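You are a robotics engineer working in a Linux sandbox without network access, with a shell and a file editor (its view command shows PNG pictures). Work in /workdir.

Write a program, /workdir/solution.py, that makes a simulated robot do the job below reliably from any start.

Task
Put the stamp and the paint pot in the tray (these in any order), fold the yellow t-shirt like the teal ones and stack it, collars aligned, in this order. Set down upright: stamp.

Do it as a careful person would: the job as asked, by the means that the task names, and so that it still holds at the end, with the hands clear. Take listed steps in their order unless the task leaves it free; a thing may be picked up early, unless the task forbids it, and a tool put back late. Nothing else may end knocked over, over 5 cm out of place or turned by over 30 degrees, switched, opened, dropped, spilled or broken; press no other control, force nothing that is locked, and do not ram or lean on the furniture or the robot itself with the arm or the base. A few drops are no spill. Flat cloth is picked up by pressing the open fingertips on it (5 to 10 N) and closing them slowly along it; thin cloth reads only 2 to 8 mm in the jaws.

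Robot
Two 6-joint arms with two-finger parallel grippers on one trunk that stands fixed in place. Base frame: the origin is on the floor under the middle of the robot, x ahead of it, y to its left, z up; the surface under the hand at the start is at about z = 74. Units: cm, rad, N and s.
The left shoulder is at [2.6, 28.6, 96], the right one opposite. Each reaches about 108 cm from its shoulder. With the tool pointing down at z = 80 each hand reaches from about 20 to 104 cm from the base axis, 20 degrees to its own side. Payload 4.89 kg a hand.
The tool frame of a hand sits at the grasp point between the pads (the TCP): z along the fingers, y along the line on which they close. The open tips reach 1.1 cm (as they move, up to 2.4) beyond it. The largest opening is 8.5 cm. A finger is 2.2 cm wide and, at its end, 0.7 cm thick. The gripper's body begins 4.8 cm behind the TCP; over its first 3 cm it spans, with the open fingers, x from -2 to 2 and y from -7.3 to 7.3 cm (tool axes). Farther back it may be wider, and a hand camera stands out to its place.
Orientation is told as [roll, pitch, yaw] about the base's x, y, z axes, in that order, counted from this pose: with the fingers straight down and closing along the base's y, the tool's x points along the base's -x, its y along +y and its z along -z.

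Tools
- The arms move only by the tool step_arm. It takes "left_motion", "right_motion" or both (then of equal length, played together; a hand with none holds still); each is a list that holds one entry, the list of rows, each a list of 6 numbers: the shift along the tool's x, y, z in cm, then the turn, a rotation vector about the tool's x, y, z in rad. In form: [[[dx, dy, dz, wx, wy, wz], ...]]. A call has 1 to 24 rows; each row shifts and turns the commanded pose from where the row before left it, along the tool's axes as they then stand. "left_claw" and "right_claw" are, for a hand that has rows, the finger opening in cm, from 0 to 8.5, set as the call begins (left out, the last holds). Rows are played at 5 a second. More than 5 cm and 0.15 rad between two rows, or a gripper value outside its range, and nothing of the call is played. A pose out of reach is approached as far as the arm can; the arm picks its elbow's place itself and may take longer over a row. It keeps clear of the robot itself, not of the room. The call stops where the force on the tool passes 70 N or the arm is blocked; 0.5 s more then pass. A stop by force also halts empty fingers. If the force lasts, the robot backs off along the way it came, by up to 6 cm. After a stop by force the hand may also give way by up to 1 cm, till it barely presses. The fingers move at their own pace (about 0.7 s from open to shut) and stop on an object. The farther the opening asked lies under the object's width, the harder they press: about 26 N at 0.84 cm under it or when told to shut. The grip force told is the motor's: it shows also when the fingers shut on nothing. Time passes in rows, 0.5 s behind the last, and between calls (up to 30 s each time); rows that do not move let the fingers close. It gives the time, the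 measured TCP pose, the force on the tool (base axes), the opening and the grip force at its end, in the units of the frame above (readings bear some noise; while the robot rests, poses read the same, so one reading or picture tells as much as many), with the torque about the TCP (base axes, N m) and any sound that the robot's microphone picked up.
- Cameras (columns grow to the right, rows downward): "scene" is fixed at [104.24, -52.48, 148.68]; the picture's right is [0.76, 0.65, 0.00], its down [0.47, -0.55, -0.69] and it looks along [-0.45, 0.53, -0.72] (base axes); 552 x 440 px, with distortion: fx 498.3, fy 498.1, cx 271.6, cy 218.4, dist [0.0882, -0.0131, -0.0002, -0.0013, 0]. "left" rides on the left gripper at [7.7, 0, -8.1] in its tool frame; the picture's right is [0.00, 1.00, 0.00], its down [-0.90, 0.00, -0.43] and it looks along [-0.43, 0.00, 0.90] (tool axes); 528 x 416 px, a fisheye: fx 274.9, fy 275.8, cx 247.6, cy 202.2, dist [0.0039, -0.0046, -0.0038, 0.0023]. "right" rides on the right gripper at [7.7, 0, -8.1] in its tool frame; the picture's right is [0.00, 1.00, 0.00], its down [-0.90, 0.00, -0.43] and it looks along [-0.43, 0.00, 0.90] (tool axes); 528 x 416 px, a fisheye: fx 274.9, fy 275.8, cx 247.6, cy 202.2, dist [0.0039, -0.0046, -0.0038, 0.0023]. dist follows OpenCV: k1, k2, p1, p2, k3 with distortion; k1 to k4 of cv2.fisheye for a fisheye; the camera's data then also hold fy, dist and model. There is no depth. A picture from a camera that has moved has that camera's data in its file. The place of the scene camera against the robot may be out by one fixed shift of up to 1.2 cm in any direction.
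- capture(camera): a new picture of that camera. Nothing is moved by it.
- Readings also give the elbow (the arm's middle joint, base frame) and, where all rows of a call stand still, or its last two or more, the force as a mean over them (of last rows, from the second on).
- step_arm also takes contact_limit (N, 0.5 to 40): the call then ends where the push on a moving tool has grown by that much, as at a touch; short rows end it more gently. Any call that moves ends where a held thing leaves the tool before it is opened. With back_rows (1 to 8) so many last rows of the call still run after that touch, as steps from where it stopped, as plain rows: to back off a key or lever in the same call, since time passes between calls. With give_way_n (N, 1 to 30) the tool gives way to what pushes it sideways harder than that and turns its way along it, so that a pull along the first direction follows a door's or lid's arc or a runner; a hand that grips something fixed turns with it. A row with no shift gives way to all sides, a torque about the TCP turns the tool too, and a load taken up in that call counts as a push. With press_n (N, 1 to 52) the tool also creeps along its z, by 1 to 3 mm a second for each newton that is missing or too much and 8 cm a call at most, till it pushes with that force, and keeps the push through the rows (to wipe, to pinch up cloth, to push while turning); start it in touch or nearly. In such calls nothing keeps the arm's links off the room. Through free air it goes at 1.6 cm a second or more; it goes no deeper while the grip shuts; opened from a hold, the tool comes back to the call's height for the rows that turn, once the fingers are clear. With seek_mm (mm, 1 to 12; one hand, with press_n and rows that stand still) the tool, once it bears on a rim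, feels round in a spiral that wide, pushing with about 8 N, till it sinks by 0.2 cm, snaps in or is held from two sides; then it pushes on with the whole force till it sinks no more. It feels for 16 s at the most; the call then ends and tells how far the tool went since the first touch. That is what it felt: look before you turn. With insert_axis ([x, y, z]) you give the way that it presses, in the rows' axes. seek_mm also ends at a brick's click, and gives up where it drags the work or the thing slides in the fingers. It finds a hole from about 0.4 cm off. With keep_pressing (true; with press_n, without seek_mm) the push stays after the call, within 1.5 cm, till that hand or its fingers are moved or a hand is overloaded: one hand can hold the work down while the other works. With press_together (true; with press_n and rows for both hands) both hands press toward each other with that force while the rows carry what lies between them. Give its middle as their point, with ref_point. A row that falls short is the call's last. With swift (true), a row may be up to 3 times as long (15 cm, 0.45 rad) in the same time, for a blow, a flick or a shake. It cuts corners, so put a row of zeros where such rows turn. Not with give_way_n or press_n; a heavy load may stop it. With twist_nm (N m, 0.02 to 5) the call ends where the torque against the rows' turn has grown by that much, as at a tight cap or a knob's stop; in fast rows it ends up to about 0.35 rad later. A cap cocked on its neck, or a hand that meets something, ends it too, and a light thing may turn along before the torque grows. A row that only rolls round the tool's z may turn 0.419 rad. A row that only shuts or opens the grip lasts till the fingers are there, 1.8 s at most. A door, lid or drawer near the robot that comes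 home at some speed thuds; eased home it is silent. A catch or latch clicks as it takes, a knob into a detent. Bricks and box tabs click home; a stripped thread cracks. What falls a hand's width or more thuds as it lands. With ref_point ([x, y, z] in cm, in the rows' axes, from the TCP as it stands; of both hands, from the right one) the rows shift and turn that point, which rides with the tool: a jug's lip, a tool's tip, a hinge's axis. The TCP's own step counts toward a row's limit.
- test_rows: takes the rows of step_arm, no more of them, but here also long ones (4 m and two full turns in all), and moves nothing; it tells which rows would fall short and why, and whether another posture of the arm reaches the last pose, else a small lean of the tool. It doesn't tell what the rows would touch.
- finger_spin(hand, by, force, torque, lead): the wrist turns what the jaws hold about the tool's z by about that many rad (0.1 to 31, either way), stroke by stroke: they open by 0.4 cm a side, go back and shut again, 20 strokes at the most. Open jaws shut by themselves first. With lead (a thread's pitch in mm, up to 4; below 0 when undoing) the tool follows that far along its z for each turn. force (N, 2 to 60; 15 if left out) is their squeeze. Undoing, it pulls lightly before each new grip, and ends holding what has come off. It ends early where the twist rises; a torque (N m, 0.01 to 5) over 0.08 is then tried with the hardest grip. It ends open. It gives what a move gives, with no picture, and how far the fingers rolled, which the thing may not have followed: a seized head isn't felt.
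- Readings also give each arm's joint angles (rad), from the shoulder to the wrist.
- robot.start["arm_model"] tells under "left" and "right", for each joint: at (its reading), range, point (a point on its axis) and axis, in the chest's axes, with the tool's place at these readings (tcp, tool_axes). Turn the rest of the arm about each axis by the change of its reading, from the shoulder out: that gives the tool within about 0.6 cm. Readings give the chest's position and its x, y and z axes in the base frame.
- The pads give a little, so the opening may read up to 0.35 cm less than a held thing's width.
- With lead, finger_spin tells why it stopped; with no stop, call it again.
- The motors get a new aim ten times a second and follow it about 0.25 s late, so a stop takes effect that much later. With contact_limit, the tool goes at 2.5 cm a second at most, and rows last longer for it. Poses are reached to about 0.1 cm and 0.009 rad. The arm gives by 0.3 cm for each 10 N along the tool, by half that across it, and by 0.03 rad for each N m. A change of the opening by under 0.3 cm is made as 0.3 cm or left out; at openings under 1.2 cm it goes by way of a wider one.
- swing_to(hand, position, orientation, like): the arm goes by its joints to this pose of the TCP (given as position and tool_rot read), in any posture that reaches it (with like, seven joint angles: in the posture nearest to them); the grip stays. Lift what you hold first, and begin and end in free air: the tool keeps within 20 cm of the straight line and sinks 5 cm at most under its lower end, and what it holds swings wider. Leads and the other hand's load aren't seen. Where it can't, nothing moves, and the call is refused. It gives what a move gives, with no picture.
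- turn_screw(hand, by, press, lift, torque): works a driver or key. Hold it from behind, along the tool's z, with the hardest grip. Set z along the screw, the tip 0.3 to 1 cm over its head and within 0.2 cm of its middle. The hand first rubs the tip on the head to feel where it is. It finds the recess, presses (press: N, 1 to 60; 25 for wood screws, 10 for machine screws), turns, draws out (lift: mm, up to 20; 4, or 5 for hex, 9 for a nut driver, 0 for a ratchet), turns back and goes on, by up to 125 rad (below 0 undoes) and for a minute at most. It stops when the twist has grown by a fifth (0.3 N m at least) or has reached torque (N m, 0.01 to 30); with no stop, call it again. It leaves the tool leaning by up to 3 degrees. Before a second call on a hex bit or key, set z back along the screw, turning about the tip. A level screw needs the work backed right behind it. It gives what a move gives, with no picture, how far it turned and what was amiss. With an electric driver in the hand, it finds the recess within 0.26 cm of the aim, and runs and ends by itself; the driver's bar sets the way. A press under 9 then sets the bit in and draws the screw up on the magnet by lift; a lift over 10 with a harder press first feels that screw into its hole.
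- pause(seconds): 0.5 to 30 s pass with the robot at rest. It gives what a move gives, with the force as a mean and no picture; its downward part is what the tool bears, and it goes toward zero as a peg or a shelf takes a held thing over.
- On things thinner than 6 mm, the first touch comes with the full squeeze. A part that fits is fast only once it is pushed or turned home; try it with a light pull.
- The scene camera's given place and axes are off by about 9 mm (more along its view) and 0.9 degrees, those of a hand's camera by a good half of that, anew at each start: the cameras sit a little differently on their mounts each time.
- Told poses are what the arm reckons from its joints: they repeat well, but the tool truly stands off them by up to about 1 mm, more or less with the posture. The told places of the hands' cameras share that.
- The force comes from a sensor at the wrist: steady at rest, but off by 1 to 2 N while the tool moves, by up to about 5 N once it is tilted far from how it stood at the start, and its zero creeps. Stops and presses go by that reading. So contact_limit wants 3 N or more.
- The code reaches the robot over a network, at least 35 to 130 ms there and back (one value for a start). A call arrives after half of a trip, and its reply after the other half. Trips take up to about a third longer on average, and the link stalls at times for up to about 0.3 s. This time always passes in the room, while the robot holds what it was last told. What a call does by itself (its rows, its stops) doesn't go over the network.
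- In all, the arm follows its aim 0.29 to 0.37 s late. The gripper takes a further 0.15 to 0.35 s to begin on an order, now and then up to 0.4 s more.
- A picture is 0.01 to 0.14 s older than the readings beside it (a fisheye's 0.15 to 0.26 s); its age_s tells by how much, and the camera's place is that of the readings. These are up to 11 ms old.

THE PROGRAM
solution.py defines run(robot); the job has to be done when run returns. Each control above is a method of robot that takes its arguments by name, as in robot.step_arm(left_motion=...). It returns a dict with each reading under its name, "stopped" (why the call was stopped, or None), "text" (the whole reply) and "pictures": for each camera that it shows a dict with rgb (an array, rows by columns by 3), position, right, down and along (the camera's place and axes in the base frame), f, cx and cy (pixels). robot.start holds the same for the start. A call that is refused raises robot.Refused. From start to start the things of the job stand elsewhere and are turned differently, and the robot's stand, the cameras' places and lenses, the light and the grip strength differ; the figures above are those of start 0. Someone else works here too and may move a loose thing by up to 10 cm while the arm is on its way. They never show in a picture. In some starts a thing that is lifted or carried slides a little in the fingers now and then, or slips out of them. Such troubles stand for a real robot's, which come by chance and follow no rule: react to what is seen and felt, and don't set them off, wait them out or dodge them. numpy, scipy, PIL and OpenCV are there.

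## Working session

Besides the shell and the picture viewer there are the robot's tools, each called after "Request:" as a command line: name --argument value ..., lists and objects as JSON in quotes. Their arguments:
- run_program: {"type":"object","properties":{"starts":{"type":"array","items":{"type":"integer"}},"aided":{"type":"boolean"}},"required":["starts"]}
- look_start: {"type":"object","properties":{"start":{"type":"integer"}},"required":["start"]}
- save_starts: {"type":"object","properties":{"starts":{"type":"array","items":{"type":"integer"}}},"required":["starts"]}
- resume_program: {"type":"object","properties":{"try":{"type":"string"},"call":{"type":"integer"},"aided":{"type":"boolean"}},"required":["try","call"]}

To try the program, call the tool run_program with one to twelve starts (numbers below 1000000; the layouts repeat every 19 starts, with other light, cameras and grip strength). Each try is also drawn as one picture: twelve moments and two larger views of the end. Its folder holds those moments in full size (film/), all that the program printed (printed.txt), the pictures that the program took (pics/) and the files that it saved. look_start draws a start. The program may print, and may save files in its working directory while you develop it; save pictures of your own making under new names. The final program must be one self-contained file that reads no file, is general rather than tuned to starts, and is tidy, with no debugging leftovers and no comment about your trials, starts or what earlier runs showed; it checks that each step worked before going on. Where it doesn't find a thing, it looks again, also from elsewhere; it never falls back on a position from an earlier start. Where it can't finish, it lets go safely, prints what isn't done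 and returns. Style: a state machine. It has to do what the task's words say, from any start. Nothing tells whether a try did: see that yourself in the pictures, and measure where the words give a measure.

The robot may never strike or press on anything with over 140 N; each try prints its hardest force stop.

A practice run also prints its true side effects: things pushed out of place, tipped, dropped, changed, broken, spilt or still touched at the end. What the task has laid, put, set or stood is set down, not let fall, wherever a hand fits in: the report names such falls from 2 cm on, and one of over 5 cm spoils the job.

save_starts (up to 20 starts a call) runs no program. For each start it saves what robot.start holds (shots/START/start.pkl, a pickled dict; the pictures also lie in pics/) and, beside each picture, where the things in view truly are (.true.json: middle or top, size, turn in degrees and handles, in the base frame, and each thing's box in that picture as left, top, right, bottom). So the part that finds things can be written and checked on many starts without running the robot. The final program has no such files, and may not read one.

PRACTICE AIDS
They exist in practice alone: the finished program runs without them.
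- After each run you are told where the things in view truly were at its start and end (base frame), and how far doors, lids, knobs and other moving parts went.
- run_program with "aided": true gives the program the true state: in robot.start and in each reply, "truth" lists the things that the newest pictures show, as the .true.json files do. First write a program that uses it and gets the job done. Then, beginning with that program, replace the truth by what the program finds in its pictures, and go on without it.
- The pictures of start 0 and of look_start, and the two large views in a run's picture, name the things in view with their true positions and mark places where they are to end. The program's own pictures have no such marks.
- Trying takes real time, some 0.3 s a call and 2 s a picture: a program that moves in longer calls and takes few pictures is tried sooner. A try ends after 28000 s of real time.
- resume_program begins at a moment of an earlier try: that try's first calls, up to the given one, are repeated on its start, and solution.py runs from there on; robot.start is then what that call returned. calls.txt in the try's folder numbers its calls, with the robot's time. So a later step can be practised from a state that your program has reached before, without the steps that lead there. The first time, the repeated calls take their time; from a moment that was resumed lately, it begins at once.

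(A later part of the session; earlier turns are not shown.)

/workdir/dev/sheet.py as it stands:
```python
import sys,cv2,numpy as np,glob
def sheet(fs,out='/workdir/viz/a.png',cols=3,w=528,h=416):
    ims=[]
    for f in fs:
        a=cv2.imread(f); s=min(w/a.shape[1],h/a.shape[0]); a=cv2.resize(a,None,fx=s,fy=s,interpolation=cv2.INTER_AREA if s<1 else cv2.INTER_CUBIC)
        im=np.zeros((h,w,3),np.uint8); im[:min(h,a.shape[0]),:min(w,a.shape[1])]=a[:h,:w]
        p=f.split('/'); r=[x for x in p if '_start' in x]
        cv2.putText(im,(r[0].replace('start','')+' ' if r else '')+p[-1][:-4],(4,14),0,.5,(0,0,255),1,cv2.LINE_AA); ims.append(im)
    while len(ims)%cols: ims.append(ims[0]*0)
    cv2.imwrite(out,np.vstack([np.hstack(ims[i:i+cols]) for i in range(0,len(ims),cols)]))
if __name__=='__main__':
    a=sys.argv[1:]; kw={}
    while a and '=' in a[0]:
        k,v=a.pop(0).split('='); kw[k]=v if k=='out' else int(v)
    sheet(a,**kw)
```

Request:
resume_program --try "014_start17" --call 108 --aided true

```text
start 17: the program ran to its end; ended at 239 s after 12 calls; force stops 0; side effects: none; picture: runs/025_start17/film.png
truly, at the start (base frame, cm): stamp middle [74.1, 12.0, 77.1], turned 46.0 degrees; tray top [76.0, 42.0, 74.4], turned -90.0 degrees; paint pot middle [85.6, 12.4, 76.7], turned 37.0 degrees; yellow t-shirt middle [80.4, -4.4, 77.0], its own corners (two of the hem, then the upper outer ends) [[72.8, -2.0, 74.2], [79.2, -7.2, 74.5], [78.8, -12.9, 74.1], [75.4, 4.8, 74.1]], the middle of its top edge [90.2, -7.4, 74.9], 18% lying open; tray middle [76.0, 42.0, 75.1], turned -90.0 degrees; folded teal t-shirt middle [79.5, -36.1, 77.1], turned -94.0 degrees; folded teal t-shirt middle [80.4, -37.3, 75.0], turned -97.0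 degrees
truly, at the end (base frame, cm): stamp middle [71.7, 42.0, 77.5], turned 46.0 degrees; tray top [76.0, 42.0, 74.4], turned -90.0 degrees; paint pot middle [80.3, 42.1, 77.1], turned 42.0 degrees; yellow t-shirt middle [79.5, -36.6, 79.6], its own corners (two of the hem, then the upper outer ends) [[89.6, -32.9, 79.5], [85.6, -40.1, 79.9], [82.7, -35.6, 78.7], [82.7, -30.9, 80.3]], the middle of its top edge [90.4, -39.1, 78.3], 27% lying open; folded teal t-shirt middle [79.5, -36.1, 77.1], turned -94.0 degrees; folded teal t-shirt middle [80.4, -37.3, 75.0], turned -97.0 degrees; tray middle [76.0, 42.0, 75.1], turned -90.0 degrees
packet [76.9  5.8] [24.5 22.4] 4.92710733413696
lack [[0.3, -0.1], [0.8, -1.2], [0.0, 0.3], [1.7, -1.9]]
yellow [79.5, -36.6, 79.6] [[72.5, -24.0, 79.9], [67.3, -45.2, 79.5], [87.4, -49.2, 77.8], [91.3, -28.0, 79.2]] 82.4 0.27
folded [79.5, -36.1, 77.1] -94.0 None None
folded [80.4, -37.3, 75.0] -97.0 None None
```

```bash
cd /workdir; grep "#" runs/025_start17/log.txt | cut -c1-200;  python3 dev/sheet.py cols=2 w=600 h=517 runs/025_start17/pics/*scene.png  $(ls runs/025_start17/c*.png | tail -1)
```

```text
  #201 [219 +3.6 r2] l [ 77.9   6.1 109.8] F[ 0.3 -0.3  0.3] g8.5 r [ 56. -28. 106.] F[-0.2 -0.4  0.4] g8.5 
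  #203 [222 +3.5 r6] l [75.9 15.9 77.2] F[-1.  -0.6  5.6] g5.03 r [77.8 -4.6 77. ] F[ 0.6 -0.1  2.4] g5.03 
  #204 [224 +1.3 r9] l [76.  16.  77.1] F[-1.7 -0.4  6.4] g5.03 r [77.9 -4.6 76.8] F[ 0.2 -0.6  5.2] g5.03 press_n 
  #205 [226 +1.8 r14] l [76.  14.9 77.3] F[0.1 0.5 7.6] g0.31 r [77.8 -3.4 77.2] F[ 0.3 -2.1  8. ] g0.39 press_n 
  #206 [227 +1.5 r10] l [76.1 14.7 87.1] F[-0.7 -1.3  1. ] g0.31 r [77.8 -3.3 87. ] F[-0.1  0.4 -0.2] g0.35 
  #208 [232 +5.5 r41] l [ 80.5 -27.7  81.5] F[-1.7 -1.2  3.6] g0.31 r [ 79.2 -45.9  81.5] F[-1.   0.1  2.5] g0.35 
  #209 [234 +1.5 r11] l [ 80.6 -27.6  81.4] F[-0.5  0.   3.2] g3.51 r [ 79.2 -45.9  81.4] F[-0.4 -1.2  1.9] g3.47 
  #210 [235 +1.2 r7] l [ 78.8 -25.3  85.3] F[-0.1 -1.2  1.2] g3.51 r [ 79.1 -47.4  86. ] F[ 0.4 -0.2  0.1] g3.47 
  #211 [239 +3.6 r2] l [ 56.1  19.9 105.7] F[ 0.1 -0.1  0.5] g3.51 r [ 84.1 -36.6 111. ] F[ 0.1 -0.4  0.9] g8.5 
```

View /workdir/viz/a.png

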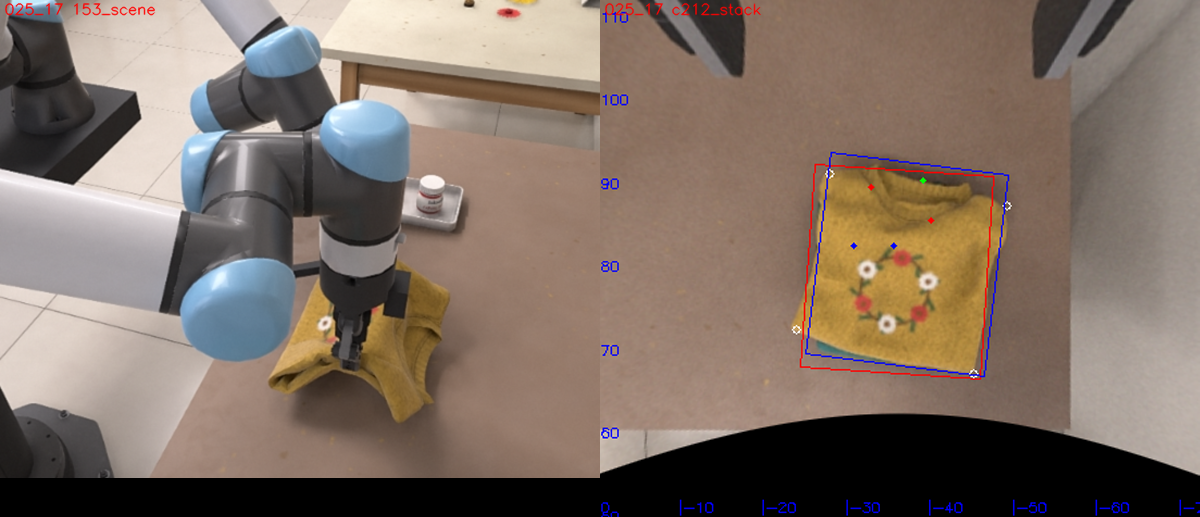

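```bash
cd /workdir; ls; wc -l src/*.py; cat dev/build.sh; cat src/1_head.py src/2_view.py
```

```text
__pycache__
data
dev
pics
runs
shots
solution.py
src
start0
viz
  135 src/1_head.py
  133 src/2_view.py
  138 src/3_things.py
  133 src/4_shirt.py
  170 src/5_arms.py
  631 src/6_job.py
   89 src/9_dev.py
 1429 total
#!/bin/bash
# build.sh 'CFG dict'  -> dev build;  build.sh final -> clean build
cd /workdir
if [ "$1" = final ]; then cat src/[1-8]_*.py > solution.py; else cat src/[1-9]_*.py > solution.py; echo "_CFG=${1:-{\}}" >> solution.py; [ -n "$2" ] && cat $2 >> solution.py; fi
python3 -m py_compile solution.py && python3 -m pyflakes solution.py 2>/dev/null; wc -l solution.py
"""Put the stamp and the paint pot in the tray, then fold the yellow t-shirt and stack it.

Lengths are in cm and angles in rad, in the base frame, unless a name says otherwise.
"""
from collections import Counter, namedtuple
from itertools import product

import cv2
import numpy as np
from scipy.interpolate import CubicHermiteSpline
from scipy.optimize import least_squares, minimize
from scipy.spatial.transform import Rotation

TABLE = 74.0
HANDS = ("left", "right")
SIDE = {"left": 1.0, "right": -1.0}
OTHER = {"left": "right", "right": "left"}
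UP = np.array([0.0, 0.0, 1.0])
FINGERS_DOWN = np.diag([-1.0, 1.0, -1.0])


class Setback(Exception):
    """A step did not work; the job looks at the table again and goes on from what it sees."""


# ---------------------------------------------------------------- geometry

def turn(vector):
    return Rotation.from_rotvec(vector).as_matrix()


def direction(angle):
    return np.array([np.cos(angle), np.sin(angle)])


def bearing(vector):
    return np.arctan2(vector[1], vector[0])


def wrap(angle, period=2 * np.pi):
    return (angle + period / 2) % period - period / 2


def length(vectors):
    return np.linalg.norm(vectors, axis=-1)


def unit(vector):
    return vector / max(length(vector), 1e-9)


def at(xy, z):
    """Points of the plane, raised to the height z."""
    xy = np.asarray(xy, float)[..., :2]
    return np.concatenate([xy, np.broadcast_to(z, xy.shape[:-1])[..., None]], -1)


class Frame:
    """A level frame: an origin and the bearing of its first axis."""

    def __init__(self, origin, angle):
        self.origin, self.angle = np.asarray(origin, float), angle
        self.axes = np.array([direction(angle), direction(angle + np.pi / 2)])

    def world(self, points):
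        return self.origin + np.asarray(points, float) @ self.axes

    def local(self, points):
        return (np.asarray(points, float) - self.origin) @ self.axes.T


class Box(Frame):
    """A level rectangle about its frame's origin."""

    def __init__(self, origin, angle, size):
        super().__init__(origin, angle)
        self.size = np.asarray(size, float)

    @classmethod
    def around(cls, points, near=0.0):
        """The smallest box round the points, with its first axis nearest to the bearing `near`."""
        angle = np.radians(cv2.minAreaRect(points.astype(np.float32))[2])
        frame = Frame((0, 0), near + wrap(angle - near, np.pi / 2))
        low, high = frame.local(points).min(0), frame.local(points).max(0)
        return cls(frame.world((low + high) / 2), frame.angle, high - low)

    def corners(self):
        return self.world(np.array([(1, 1), (1, -1), (-1, -1), (-1, 1)]) * self.size / 2)

    def outside(self, points):
        """How far points lie beyond the sides; below zero within."""
        return (np.abs(self.local(points)) - self.size / 2).max(-1)


class Grid:
    """Square cells over a part of the table; rows run along x and columns along y."""

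    def __init__(self, low, high, step):
        self.low, self.step = np.asarray(low, float), step
        axes = [np.arange(a, b, step) for a, b in zip(low, high)]
        self.xy = np.stack(np.meshgrid(*axes, indexing="ij"), -1)

    def fill(self, *polygons):
        mask = np.zeros(self.xy.shape[:2], np.uint8)
        for polygon in polygons:
            cells = (polygon - self.low)[:, ::-1] / self.step
            cv2.fillPoly(mask, [np.round(cells * 16).astype(np.int32)], 1, shift=4)
        return mask > 0

    def read(self, image, points):
        cells = np.round((np.asarray(points) - self.low) / self.step).astype(int)
        cells = np.clip(cells, 0, np.array(image.shape[:2]) - 1)
        return image[cells[..., 0], cells[..., 1]]

    def depth(self, mask):
        """For each cell of the mask, the distance to its outline."""
        return cv2.distanceTransform(mask.astype(np.uint8), cv2.DIST_L2, 5) * self.step

    def smooth(self, mask, operation, radius):
        size = 2 * int(round(radius / self.step)) + 1
        kernel = cv2.getStructuringElement(cv2.MORPH_ELLIPSE, (size, size))
        return cv2.morphologyEx(mask.astype(np.uint8), operation, kernel) > 0


def blobs(mask):
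    """The connected parts of a mask with their holes filled, the largest first."""
    outlines = cv2.findContours(mask.astype(np.uint8), cv2.RETR_EXTERNAL, cv2.CHAIN_APPROX_NONE)[0]
    for outline in sorted(outlines, key=cv2.contourArea, reverse=True):
        yield cv2.drawContours(np.zeros(mask.shape, np.uint8), [outline], 0, 1, -1) > 0


def largest(mask):
    return next(blobs(mask), mask)


# ---------------------------------------------------------------- pictures

class View:
    """A picture of a hand's camera. Colours are log ratios (red/green, green/blue, green),
    counted from those of the table top, which takes out the light and the camera's cast."""

    def __init__(self, picture, mount, table_colour=None):
        self.picture = picture
        self.focus = np.array([picture["f"], picture["fy"]])
        self.middle = np.array([picture["cx"], picture["cy"]])
        self.remount(mount)
        self.rgb = picture["rgb"].astype(np.float32)
        red, green, blue = np.moveaxis(np.log(cv2.GaussianBlur(self.rgb, (0, 0), 0.7) + 4), -1, 0)
        self.colour = np.stack([red - green, green - blue, green], -1)
        rows, columns = np.indices(green.shape)
        across, down = (columns - self.middle[0]) / self.focus[0], (rows - self.middle[1]) / self.focus[1]
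        fingers = (down > 0.55) | ((np.abs(across) > 0.29) & (down > 0.1 + np.maximum(np.abs(across) - 0.5, 0)))
        self.clear = (~fingers & (np.hypot(across, down) < 0.98)).astype(np.float32)
        self.table_colour = self.measure_table_colour(table_colour)
        self.colour -= self.table_colour

    def remount(self, mount):
        """Correct the told camera pose by a shift and a turn in the camera's own axes."""
        axes = np.stack([self.picture[name] for name in ("right", "down", "along")], 1)
        self.place, self.axes = self.picture["position"] + axes @ mount[:3], axes @ turn(mount[3:])

    def measure_table_colour(self, known):
        if known is None:
            ahead = Grid((72, -25), (115, 25), 1.0)
            known = np.median(self.sample(self.colour, at(ahead.xy, TABLE))[self.sees(ahead, TABLE)], axis=0)
        alike = (length(self.colour[..., :2] - known[:2]) < 0.05) & (self.clear > 0)
        return np.median(self.colour[alike], axis=0) if alike.sum() > 3000 else known

    def pixels(self, points):
        x, y, z = np.moveaxis((points - self.place) @ self.axes, -1, 0)
        radius = np.hypot(x, y) + 1e-9
        angle = np.arctan2(radius, z)
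        bent = angle * np.polyval([*self.picture["dist"][::-1], 1], np.minimum(angle, 1.3) ** 2)
        return self.middle + self.focus * np.stack([x, y], -1) * (bent / radius)[..., None]

    def ground(self, pixels, z):
        """Where the rays of these pixels meet the level plane at z."""
        flat = (np.asarray(pixels, float) - self.middle) / self.focus
        bent = length(flat)[..., None] + 1e-9
        angle = bent
        for _ in range(4):
            angle = bent / np.polyval([*self.picture["dist"][::-1], 1], angle ** 2)
        rays = np.concatenate([flat / bent * np.sin(angle), np.cos(angle)], -1) @ self.axes.T
        return self.place[:2] + rays[..., :2] * (z - self.place[2]) / np.minimum(rays[..., 2:], -1e-3)

    def sample(self, image, points):
        pixels = self.pixels(points).astype(np.float32)
        return cv2.remap(image, pixels[..., 0], pixels[..., 1], cv2.INTER_LINEAR)

    def sees(self, grid, z):
        return self.sample(self.clear, at(grid.xy, z)) > 0.99

    def plan(self, kind, grid, z):
        """The cells of the level plane at z that show this kind of colour."""
        return COLOURS[kind](*np.moveaxis(self.sample(self.colour, at(grid.xy, z)), -1, 0)) & self.sees(grid, z)

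    def mask(self, kind):
        return COLOURS[kind](*np.moveaxis(self.colour, -1, 0)) & (self.clear > 0)


COLOURS = {
    "table": lambda a, b, light: (np.hypot(a, b) < 0.075) & (np.abs(light) < 0.5),
    "yellow": lambda a, b, light: (b > 0.27) & (a > -0.12) & (a < 0.25 * b + 0.02),
    "teal": lambda a, b, light: (a < -0.4) & (b < 0.05),
    "grey": lambda a, b, light: (a < -0.07) & (a > -0.3) & (b < 0.03),
    "white": lambda a, b, light: (a < -0.07) & (a > -0.3) & (b < 0.03) & (light > 0.2),
    "red": lambda a, b, light: (a > 0.3) & (b < 0.4 * a),
    "wood": lambda a, b, light: (b > 0.11) & (a > 0.3 * b + 0.01) & (a < 1.1 * b),
}


def table_outline(view):
    """The pixels at which the table top ends, leaving out those where the picture does."""
    kernel = np.ones((7, 7), np.uint8)
    top = largest(cv2.morphologyEx(view.mask("table").astype(np.uint8), cv2.MORPH_OPEN, kernel))
    inner = cv2.erode(view.clear, kernel, borderValue=0) > 0
    rim = top & (cv2.erode(top.astype(np.uint8), np.ones((3, 3), np.uint8)) == 0) & inner
    rows, columns = np.argwhere(rim)[::2].T
    outward = -np.stack(np.gradient(cv2.GaussianBlur(top.astype(np.float32), (0, 0), 3)), -1)[rows, columns, ::-1]
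    steps = np.arange(-2.0, 4.0, 0.25)[:, None] * (outward / (length(outward)[:, None] + 1e-9))[:, None]
    probes = (np.c_[columns, rows][:, None] + steps).astype(np.float32)
    light = cv2.remap(cv2.GaussianBlur(view.rgb.sum(-1), (0, 0), 1), probes[..., 0], probes[..., 1], cv2.INTER_CUBIC)
    rise = np.maximum(np.gradient(light, axis=1), 0)[..., None] ** 4 + 1e-9
    pixels = ((probes * rise).sum(1) / rise.sum(1))[light[:, -1] > 1.15 * light[:, 0]]
    return pixels[length(view.ground(pixels, TABLE) - view.place[:2]) < 110]


def calibrate(views):
    """Find the table, and the camera mounts with which all views agree on its outline."""
    everyone = [view for hand in HANDS for view in views[hand]]
    outlines = [table_outline(view) for view in everyone]
    points = np.concatenate([view.ground(pixels, TABLE) for view, pixels in zip(everyone, outlines)])
    if len(points) < 300:
        raise Setback("the table top is not seen")
    low, high = np.percentile(points, (0.2, 99.8), axis=0)
    state = np.r_[np.zeros(12), (low + high) / 2, 0.0, high - low]
    spread = np.tile([0.4, 0.4, 0.4, 0.007, 0.007, 0.007], 2)

    def unpack(state):
        mounts = dict(zip(HANDS, state[:12].reshape(2, 6)))
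        for hand in HANDS:
            for view in views[hand]:
                view.remount(mounts[hand])
        return Box(state[12:14], state[14], state[15:]), mounts

    def errors(state, firmness):
        table, _ = unpack(state)
        parts = [firmness * state[:12] / spread]
        for view, pixels in zip(everyone, outlines):
            points = view.ground(pixels, TABLE)
            slant = length(at(points, TABLE) - view.place) ** 2 / (view.place[2] - TABLE)
            misses = table.outside(points) / (0.004 * slant)
            parts.append(np.sign(misses) * np.sqrt(np.log1p((misses / firmness) ** 2)))
        return np.concatenate(parts)

    for firmness in (12.0, 4.0, 1.0):
        state = least_squares(errors, state, x_scale=np.r_[spread, 1, 1, 0.01, 1, 1], args=(firmness,),
                              max_nfev=20).x
        table, _ = unpack(state)
        for i, view in enumerate(everyone):
            local = table.local(view.ground(outlines[i], TABLE))
            axis = (np.abs(local) - table.size / 2).argmax(1)
            sign = np.sign(local[np.arange(len(local)), axis])
            flank = sign * table.local(view.place[:2])[axis] > table.size[axis] / 2 + 2
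            outlines[i] = outlines[i][~flank]
    return unpack(state)
```

```bash
cd /workdir; cat src/3_things.py
```

```text
# ---------------------------------------------------------------- finding the rigid things

# An item is a body of revolution: convex parts, each given as (height, radius) rings.
Item = namedtuple("Item", "name parts radius grip_height grip_width")
STAMP = Item("stamp", (((0.4, 2.6), (1.7, 2.6)), ((1.7, 0.9), (3.0, 0.9)),
                       ((2.9, 0.9), (4.0, 1.55), (5.6, 1.55), (6.3, 1.1))), 2.6, 4.4, 3.0)
POT = Item("paint pot", (((0, 2.2), (5.5, 2.2)),), 2.2, 3.8, 4.4)
Sighting = namedtuple("Sighting", "place lying match")  # lying: bearing from foot to top, or None
TRAY_FLOOR, TRAY_RIM = TABLE + 0.4, TABLE + 2.2


def table_grid(table, step=0.25):
    return Grid(table.corners().min(0), table.corners().max(0), step)


def whole(view, grid, mask, z):
    """Whether the picture shows the mask with a margin all round."""
    return view.sees(grid, z)[grid.smooth(mask, cv2.MORPH_DILATE, 1.0)].all()


def find_tray(view, table):
    grid, z = table_grid(table), TRAY_RIM - 0.6
    pale = view.plan("grey", grid, z) | view.plan("wood", grid, z) | view.plan("red", grid, z)
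    pale &= table.outside(view.ground(view.pixels(at(grid.xy, z)), TABLE)) < -0.7
    for blob in blobs(grid.smooth(pale, cv2.MORPH_CLOSE, 0.75)):
        if pale[blob].mean() < 0.6:
            continue
        blob = largest(grid.smooth(blob, cv2.MORPH_OPEN, 2.9))
        if blob.sum() * grid.step ** 2 < 120 or not whole(view, grid, blob, z):
            return None
        box = Box.around(grid.xy[blob])
        if box.size[1] > box.size[0]:
            box = Box.around(grid.xy[blob], box.angle - np.sign(box.angle) * np.pi / 2)
        return box if blob.sum() * grid.step ** 2 > 0.85 * box.size.prod() else None
    return None


def print_cells(view, grid, z, cloth):
    """The cells of a shirt's flower print."""
    marks = view.plan("red", grid, z) | view.plan("white", grid, z)
    return marks & (grid.depth(cloth) > 0.8)


def find_pile(view, table, z):
    """The teal pile as a box whose first axis points to the collars, away from the print."""
    grid = table_grid(table)
    pile = largest(grid.smooth(view.plan("teal", grid, z), cv2.MORPH_OPEN, 0.5))
    flowers = print_cells(view, grid, z, pile)
    if pile.sum() * grid.step ** 2 < 300 or not flowers.any() or not whole(view, grid, pile, z):
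        return None
    return Box.around(grid.xy[pile], bearing(grid.xy[pile].mean(0) - grid.xy[flowers].mean(0)))


def item_rings(item, place, lying):
    """The outline points of each part of an item that stands at a place, or lies with its grip there."""
    angles = np.linspace(0, 2 * np.pi, 20, endpoint=False)
    if lying is None:
        foot, axes = at(place, TABLE), np.eye(3)
    else:
        axes = turn(lying * UP) @ turn([0, np.pi / 2, 0])
        foot = at(place, TABLE + item.radius) - item.grip_height * axes[:, 2]
    return [foot + np.concatenate([at(radius * direction(angles).T, height) for height, radius in part]) @ axes.T
            for part in item.parts]


def fit_item(view, item, blob, hidden):
    """The pose, standing or lying, whose silhouette matches a blob of the picture best."""
    middle = np.argwhere(blob).mean(0)[::-1]
    half = int(1.3 * np.sqrt(blob.sum())) + 4
    zoom = 60.0 / half
    crop = np.array([[zoom, 0, 60 - zoom * middle[0]], [0, zoom, 60 - zoom * middle[1]]])
    blob, hidden = (cv2.warpAffine(m.astype(np.float32), crop, (120, 120)) for m in (blob, hidden))

    def mismatch(pose):
        shape = np.zeros((120, 120), np.uint8)
        for points in item_rings(item, pose[:2], pose[2] / 3 if len(pose) > 2 else None):
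            hull = cv2.convexHull(np.round(16 * (view.pixels(points) * zoom + crop[:, 2])).astype(np.int32))
            cv2.fillConvexPoly(shape, hull, 1, shift=4)
        return 1 - (shape * blob).sum() / np.maximum(shape * (1 - hidden), blob).sum()

    def refine(pose):
        simplex = np.vstack([pose, pose + 0.8 * np.eye(len(pose))])
        return minimize(mismatch, pose, method="Nelder-Mead", options=dict(initial_simplex=simplex, xatol=0.05))

    centre = view.ground(middle, TABLE + 2.6)
    stands = refine(centre)
    starts = [np.r_[centre + 1.5 * direction(angle), 3 * angle] for angle in np.arange(0, 6.2, np.pi / 6)]
    lies = refine(min(starts, key=mismatch))
    if lies.fun > stands.fun - 0.04:
        return Sighting(stands.x, None, 1 - stands.fun)
    place, lying = lies.x[:2], lies.x[2] / 3
    if item is POT:  # its silhouette is the same from both ends, but the lid is the paler one
        along = np.linspace(-3.3, 1.2, 10)[None, :, None] * direction(lying)
        light = view.sample(view.colour, at(place + along, TABLE + 2 * item.radius))[0, :, 2]
        if light[:3].mean() > light[-3:].mean():
            place, lying = place + (5.5 - 2 * item.grip_height) * direction(lying), lying + np.pi
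    return Sighting(place, wrap(lying), 1 - lies.fun)


def find_item(view, item, table, tray):
    """The best sighting of the stamp anywhere on the table, or of the pot outside the tray."""
    pixels = np.indices(view.clear.shape)[::-1].transpose(1, 2, 0)
    hidden = view.mask("yellow") | view.mask("teal")
    hidden = cv2.dilate(np.any([hidden, *blobs(hidden)], axis=0).astype(np.uint8), np.ones((3, 3), np.uint8)) > 0
    hidden |= (view.clear == 0) | (table.outside(view.ground(pixels, TABLE)) > -0.7)
    if item is STAMP:
        shown = view.mask("wood")
    else:
        hidden |= view.mask("wood") | (tray.outside(view.ground(pixels, TRAY_RIM - 1)) < 1.0)
        shown = ~view.mask("table") & (view.colour[..., 2] > -0.9)
    shown = cv2.morphologyEx((shown & ~hidden).astype(np.uint8), cv2.MORPH_OPEN, np.ones((3, 3), np.uint8))
    sightings = []
    for blob in blobs(shown):
        middle = view.ground(np.argwhere(blob).mean(0)[::-1], TABLE + 3)
        area = blob.sum() * (length(at(middle, TABLE + 3) - view.place) / view.focus[0]) ** 2
        if 11 < area < 50 and (item is STAMP or view.mask("white")[blob].mean() > 0.15):
            sightings.append(fit_item(view, item, blob, hidden & ~blob))
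    best = max(sightings, key=lambda sighting: sighting.match, default=None)
    return best if best and best.match > (0.58 if item is STAMP else 0.68) else None


def find_stowed_pot(view, tray):
    """The place of the pot in the tray, by the round edge of its lid or else by its red label."""
    grid = Grid(tray.origin - 12, tray.origin + 12, 0.15)
    inside = tray.outside(grid.xy) < -2.0
    light = view.sample(view.colour, at(grid.xy, TABLE + 5.9))[..., 2]
    slopes = np.gradient(light, grid.step)
    ring = direction(np.linspace(0, 2 * np.pi, 32, endpoint=False)).T
    falls = [np.roll(-(way[0] * slopes[0] + way[1] * slopes[1]), np.round(-POT.radius * way / grid.step).astype(int),
                     (0, 1)) for way in ring]
    roundness = np.tanh(np.array(falls) / 0.15).mean(0) * inside
    if roundness.max() > 0.72:
        return grid.xy[np.unravel_index(roundness.argmax(), roundness.shape)]
    beside_stamp = grid.smooth(grid.smooth(view.plan("wood", grid, TABLE + 2), cv2.MORPH_OPEN, 0.6), cv2.MORPH_DILATE, 2)
    label = grid.xy[view.plan("red", grid, TABLE + 2) & (tray.outside(grid.xy) < -0.5) & ~beside_stamp]
    return label.mean(0) if len(label) * grid.step ** 2 > 0.6 else None
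```

```bash
cd /workdir; cat src/4_shirt.py
```

```text
# ---------------------------------------------------------------- recognising the shirt

# One half of the flat shirt, as (distance from the collar, distance from the middle line).
HALF_OUTLINE = np.array([(1.2, 0), (0, 5.7), (5.2, 17.2), (12.5, 25), (19.5, 20), (18.5, 16.9), (47.3, 17.2)])
OUTLINE = np.vstack([HALF_OUTLINE, HALF_OUTLINE[:0:-1] * (1, -1)])
SHIRT_LENGTH = HALF_OUTLINE[-1, 0]
CORNERS = {"hem": (HALF_OUTLINE[6], np.array([0.707, 0.707])), "sleeve": (HALF_OUTLINE[3], np.array([0.1, 1.0]))}
Grip = namedtuple("Grip", "place inward")  # a place to pinch, and the way from there into the cloth


class Cloth:
    """The yellow shirt as one picture shows it on the level plane at z."""

    def __init__(self, view, table, z):
        self.grid = grid = Grid(table.corners().min(0) - (6, 0), table.corners().max(0), 0.2)
        self.seen = view.sees(grid, z)
        yellow = grid.smooth(view.plan("yellow", grid, z), cv2.MORPH_OPEN, 0.4)
        self.mask = largest(grid.smooth(yellow, cv2.MORPH_CLOSE, 0.6))
        self.points = grid.xy[self.mask]
        self.area = len(self.points) * grid.step ** 2
        self.depth = grid.depth(self.mask)
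        self.on_table = table.outside(grid.xy) < -2.0
        self.print = grid.xy[print_cells(view, grid, z, self.mask)]
        self.face_up = len(self.print) * grid.step ** 2 > 10
        self.whole = not (grid.smooth(self.mask, cv2.MORPH_DILATE, 0.8) & self.on_table & ~self.seen).any()

    def grip(self, merit, inset=1.3):
        """The place on the table, far enough within the outline, that has the highest merit."""
        places = self.grid.xy[(self.depth >= inset) & self.on_table]
        merits = merit(places) if len(places) else np.array([-np.inf])
        if merits.max() == -np.inf:
            return None
        place = places[merits > merits.max() - 0.15].mean(0)
        return Grip(place, unit(self.points[length(self.points - place) < 5].mean(0) - place))

    def corner(self, near, outward, inset=1.3):
        """The grip that lies farthest outward within a hand's width of a point."""
        return self.grip(lambda p: np.where(length(p - near) < 7, p @ outward, -np.inf), inset)

    def sides(self, frame, stations):
        """The right and the left edge at stations along a frame's axis."""
        local = frame.local(self.points)
        bands = [local[np.abs(local[:, 0] - station) < 0.6, 1] for station in stations]
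        if min(map(len, bands)) == 0:
            raise Setback("the shirt does not lie as expected")
        return np.array([(band.min(), band.max()) for band in bands])

    def edges(self, box):
        """Beside each corner of a box, where the cloth ends along it and across it."""
        crosswise = Frame(box.origin, box.angle + np.pi / 2)
        ends, sides = -self.sides(crosswise, (7.5, -7.5)), self.sides(box, (8.0, -8.0))
        return np.array([(ends[0, 0], sides[0, 1]), (ends[1, 0], sides[0, 0]),
                         (ends[1, 1], sides[1, 0]), (ends[0, 1], sides[1, 1])])

    def body_frame(self, stations):
        """The frame of a shirt that lies hem away: along its middle line, counted from the collar."""
        frame = Frame((self.points[:, 0].max() - SHIRT_LENGTH, self.points[:, 1].mean()), 0.0)
        for _ in range(2):
            slope, offset = np.polyfit(stations, self.sides(frame, stations).mean(1), 1)
            frame = Frame(frame.world((0, offset)), frame.angle + np.arctan(slope))
            hem = np.percentile(frame.local(self.points)[:, 0], 98.5) + 0.3
            frame = Frame(frame.world((hem - SHIRT_LENGTH, 0)), frame.angle)
        return frame


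def spaced(polygon, step):
    """Points round a polygon, its corners among them."""
    edges = zip(polygon, np.roll(polygon, -1, axis=0))
    return np.vstack([np.linspace(a, b, max(1, round(length(b - a) / step)), endpoint=False) for a, b in edges])


class Drape:
    """The shirt, doubled along the line between two held points of its outline and laid out in a frame."""

    RIM = spaced(OUTLINE, 1.5)

    def __init__(self, left, right, frame):
        self.held, self.frame = (left, right), frame
        self.crease = Frame((left + right) / 2, bearing(right - left) - np.pi / 2)

    def place(self, points):
        local = self.crease.local(points)
        return self.frame.world(np.stack([np.abs(local[..., 0]), local[..., 1]], -1))

    def halves(self):
        local = self.crease.local(self.RIM)
        return [self.frame.world(np.c_[np.maximum(sign * local[:, 0], 0), local[:, 1]]) for sign in (1, -1)]

    def corner(self, cloth, name, side):
        """A grip on a corner of the shirt; None if other cloth lies with it or it is off the table."""
        point, outward = (vector * (1, side) for vector in CORNERS[name])
        if min(length(point - held) for held in self.held) < 4.5:
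            place = self.place(point)
            outward = unit(place - self.place(point - 8 * outward))
        else:
            place = self.place(point)
            outward = unit(self.place(point + outward) - place)
            if cloth.grid.read(cloth.grid.fill(*self.halves()), place + 2.5 * outward):
                return None
        grip = cloth.corner(place, outward)
        return grip if grip and cloth.grid.read(cloth.depth, grip.place + 2.5 * outward) < 0.5 else None

    def hangs_from_hem(self):
        return all(held[0] > SHIRT_LENGTH - 4 and abs(held[1]) > 12 for held in self.held)


def recognise(cloth, left, right):
    """The drape that best explains the cloth laid down from these two places, and how well it does."""
    middle = (left + right) / 2
    grid = Grid(middle - (58, 42), middle + (10, 42), 0.7)
    usable = cloth.grid.read(cloth.seen & cloth.on_table, grid.xy)
    shown = cloth.grid.read(cloth.mask, grid.xy) & usable

    def drape(pair, shift):
        return Drape(*pair, Frame(middle + (1, 0) + shift[:2], bearing(right - left) - np.pi / 2 + shift[2] / 30))

    def mismatch(shift, pair):
        shape = grid.fill(*drape(pair, shift).halves()) & usable
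        return 1 - np.count_nonzero(shape & shown) / max(1, np.count_nonzero(shape | shown))

    holds = spaced(OUTLINE, 3.5)
    pairs = [(a, b) for a in holds for b in holds
             if a[1] + b[1] >= 0 and -2 < length(a - b) - length(left - right) < 8]
    pairs.sort(key=lambda pair: mismatch(np.zeros(3), pair))
    simplex = np.vstack([np.zeros(3), 1.5 * np.eye(3)])
    fits = [(minimize(mismatch, np.zeros(3), (pair,), "Nelder-Mead",
                      options=dict(initial_simplex=simplex, maxfev=50)), pair) for pair in pairs[:14]]
    if not fits:
        raise Setback("the shirt was not held by two far points")
    fit, pair = min(fits, key=lambda entry: entry[0].fun)
    return drape(pair, fit.x), 1 - fit.fun
```

```bash
cd /workdir; cat src/5_arms.py
```

```text
# ---------------------------------------------------------------- moving the arms

Pose = namedtuple("Pose", "point axes")
OPEN = 8.5
CLEAR = TABLE + 15  # empty hands travel at least this high
CAMERA = np.array([7.7, 0.0, -8.1])


def tool_axes(heading=0.0, lean=0.0, tilt=0.0):
    """Fingers that lean toward the heading, tilt to its left, and close across it."""
    return turn(heading * UP) @ turn([tilt, 0, 0]) @ turn([0, -lean, 0]) @ FINGERS_DOWN


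def heading_of(axes):
    return bearing(axes[:, 1]) - np.pi / 2


def shoulder(hand):
    return np.array([6.0, 42.0 * SIDE[hand], 96.0])


def outward(hand, point):
    """The bearing in which a lean gains the most reach."""
    return bearing(point[:2] - shoulder(hand)[:2]) + 0.15 * SIDE[hand]


def farthest(hand, y):
    """The largest x at which a hand can work on the table at this y."""
    return shoulder(hand)[0] + np.sqrt(max(0.0, 102.5 ** 2 - (y - shoulder(hand)[1]) ** 2))


def reaches(hand, point, axes):
    """Whether upper arm and forearm span the way to the first wrist joint of this pose."""
    wrist = point - 24.2 * axes[:, 2] - shoulder(hand)
    forward = at(direction(bearing(wrist) + SIDE[hand] * np.arcsin(min(1.0, 13.4 / length(wrist[:2])))), 0)
    joint = wrist - 10.0 * unit(np.cross(axes[:, 2], np.cross(UP, forward)))
    return np.hypot(joint @ forward, joint[2]) < 80.6


def free_pose(hand, point, heading=0.0, lean=0.0, tilt=0.0):
    """The pose with this heading, lean and tilt, tipped outward as far as the reach needs."""
    point = np.asarray(point, float)
    pivot = at(direction(outward(hand, point) - np.pi / 2), 0)
    for tip in np.arange(0, 1.4, 0.03):
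        axes = turn(tip * pivot) @ tool_axes(heading, lean, tilt)
        if reaches(hand, point, axes):
            return Pose(point, axes)
    raise Setback(f"{point.round()} is out of the {hand} hand's reach")


def level_pose(hand, point, heading, lean=0.0):
    """A pose whose fingers close level, as near the heading as the reach allows; None if there is none."""
    for share in np.linspace(0, 1, 6):
        for more in np.arange(lean, 0.45 + 0.2 * share, 0.03):
            axes = tool_axes(heading + share * (outward(hand, point) - heading), more)
            if reaches(hand, point, axes):
                return Pose(point, axes)
    return None


def easy_heading(hand, heading):
    """Of the two headings that close along the same line, the one that suits this arm."""
    return wrap(heading + 0.4 * SIDE[hand], np.pi) - 0.4 * SIDE[hand]


def lookout(hand, centre, radius, height):
    """The pose nearest to overhead from which the camera sees a disc of the table past the fingers."""
    offsets = [(back, aside) for back in range(0, 52, 3) for aside in range(0, 52, 3)]
    for back, aside in sorted(offsets, key=lambda offset: np.hypot(*offset)):
        near, far = np.arctan2([back - radius, back + radius], height)
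        axes = tool_axes(0.0, (near + far) / 2 - 0.12)
        point = at(centre + np.array([-back, SIDE[hand] * aside]), TABLE + height) - axes @ CAMERA
        if far - near < 0.8 and reaches(hand, point, axes):
            return Pose(point, axes)
    raise Setback(f"the {hand} camera cannot be brought over {np.round(centre)}")


def arc(start, end, height, count=6):
    """Points of a half ellipse from start (left out) to end."""
    angles = np.linspace(0, np.pi, count + 1)[1:, None]
    return start + (end - start) * (1 - np.cos(angles)) / 2 + height * np.sin(angles) * UP


def tow(start, end, hitch):
    """The places of a pinch, and the bearings on the way, that tow a flat packet from one frame to another.
    Like a trailer, it follows a point behind its middle, which is led along a smooth curve."""
    drawbar = length(hitch) + 70 / length(hitch)
    axle = hitch - drawbar * unit(hitch)
    ends = np.array([frame.world(axle) for frame in (start, end)])
    slopes = [length(ends[1] - ends[0]) * unit(hitch) @ frame.axes for frame in (start, end)]
    curve, shares = CubicHermiteSpline((0, 1), ends, slopes), np.linspace(0, 1, 60)
    bearings = bearing(curve(shares, 1).T)
    return curve(shares) + drawbar * direction(bearings).T, wrap(bearings - bearing(hitch))


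class Arms:
    """Both arms, moved along poses of the base frame."""

    def __init__(self, robot):
        self.robot, self.reading = robot, robot.start
        self.aim = {hand: self.pose(hand) for hand in HANDS}
        self.opening = {hand: self.gap(hand) for hand in HANDS}

    def pose(self, hand):
        axes = Rotation.from_euler("xyz", self.reading[hand + "_tool_rot"]).as_matrix() @ FINGERS_DOWN
        return Pose(np.array(self.reading[hand + "_position"], float), axes)

    def gap(self, hand):
        return self.reading[hand + "_finger_gap"]

    def holds(self, hand):
        return self.opening[hand] == 0 and self.gap(hand) > 0.08

    def picture(self, hand):
        return self.robot.capture(camera=hand)["pictures"][hand]

    def move(self, ways, opening=None, step=4.7, rest=0, **options):
        """Move hands together through their lists of poses; a bare point keeps the hand's axes.
        `opening` is for all of these hands or a dict by hand. Tells whether a contact limit ended it."""
        paths = {hand: [self.aim[hand]] for hand in ways}
        for leg in range(max(map(len, ways.values()))):
            legs = {}
            for hand, way in ways.items():
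                start = paths[hand][-1]
                goal = way[leg] if leg < len(way) else start
                goal = goal if isinstance(goal, Pose) else Pose(np.asarray(goal, float), start.axes)
                legs[hand] = start, goal.point - start.point, Rotation.from_matrix(start.axes.T @ goal.axes).as_rotvec()
            count = int(np.ceil(max(max(length(shift) / step, length(spin) / 0.14) for _, shift, spin in legs.values())
                                - 0.01))
            for hand, (start, shift, spin) in legs.items():
                paths[hand] += [Pose(start.point + shift * i / count, start.axes @ turn(spin * i / count))
                                for i in range(1, count + 1)]
        for path in paths.values():
            path += [path[-1]] * max(rest, len(path) == 1)
        if opening is not None:
            self.opening.update(opening if isinstance(opening, dict) else dict.fromkeys(ways, opening))
        rows = len(next(iter(paths.values()))) - 1
        return any(self.play({hand: path[i:i + 25] for hand, path in paths.items()}, options)
                   for i in range(0, rows, 24))

    def play(self, paths, options):
        orders = {}
        for hand, path in paths.items():
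            rows = [[*(a.axes.T @ (b.point - a.point)), *Rotation.from_matrix(a.axes.T @ b.axes).as_rotvec()]
                    for a, b in zip(path, path[1:])]
            orders[hand + "_motion"] = [np.array(rows).tolist()]
            orders[hand + "_claw"] = float(np.clip(self.opening[hand], 0, OPEN))
        self.reading = self.robot.step_arm(**orders, **options)
        stopped = self.reading["stopped"]
        short = [hand for hand, path in paths.items() if length(self.pose(hand).point - path[-1].point) > 1.5]
        for hand, path in paths.items():
            self.aim[hand] = self.pose(hand) if stopped or short or "press_n" in options else path[-1]
        if stopped and "contact_limit" not in options:
            raise Setback(f"a move was stopped: {stopped}")
        if short and not stopped and "press_n" not in options:
            raise Setback(f"the {short[0]} hand fell short of its goal")
        return bool(stopped)

    def stay(self, hands, opening=None, rows=1, **options):
        return self.move({hand: [self.aim[hand]] for hand in hands}, opening, rest=rows, **options)

    def overhead(self, hand, *goals):
        """A way for an empty hand: up out of the things, across, and down to its goals."""
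        way = []
        for pose in (self.aim[hand], goals[0]):
            lift = max(0.0, CLEAR - pose.point[2])
            way.append(Pose(pose.point - pose.axes[:, 2] * lift / max(0.5, -pose.axes[2, 2]), pose.axes))
        return way + list(goals)
```

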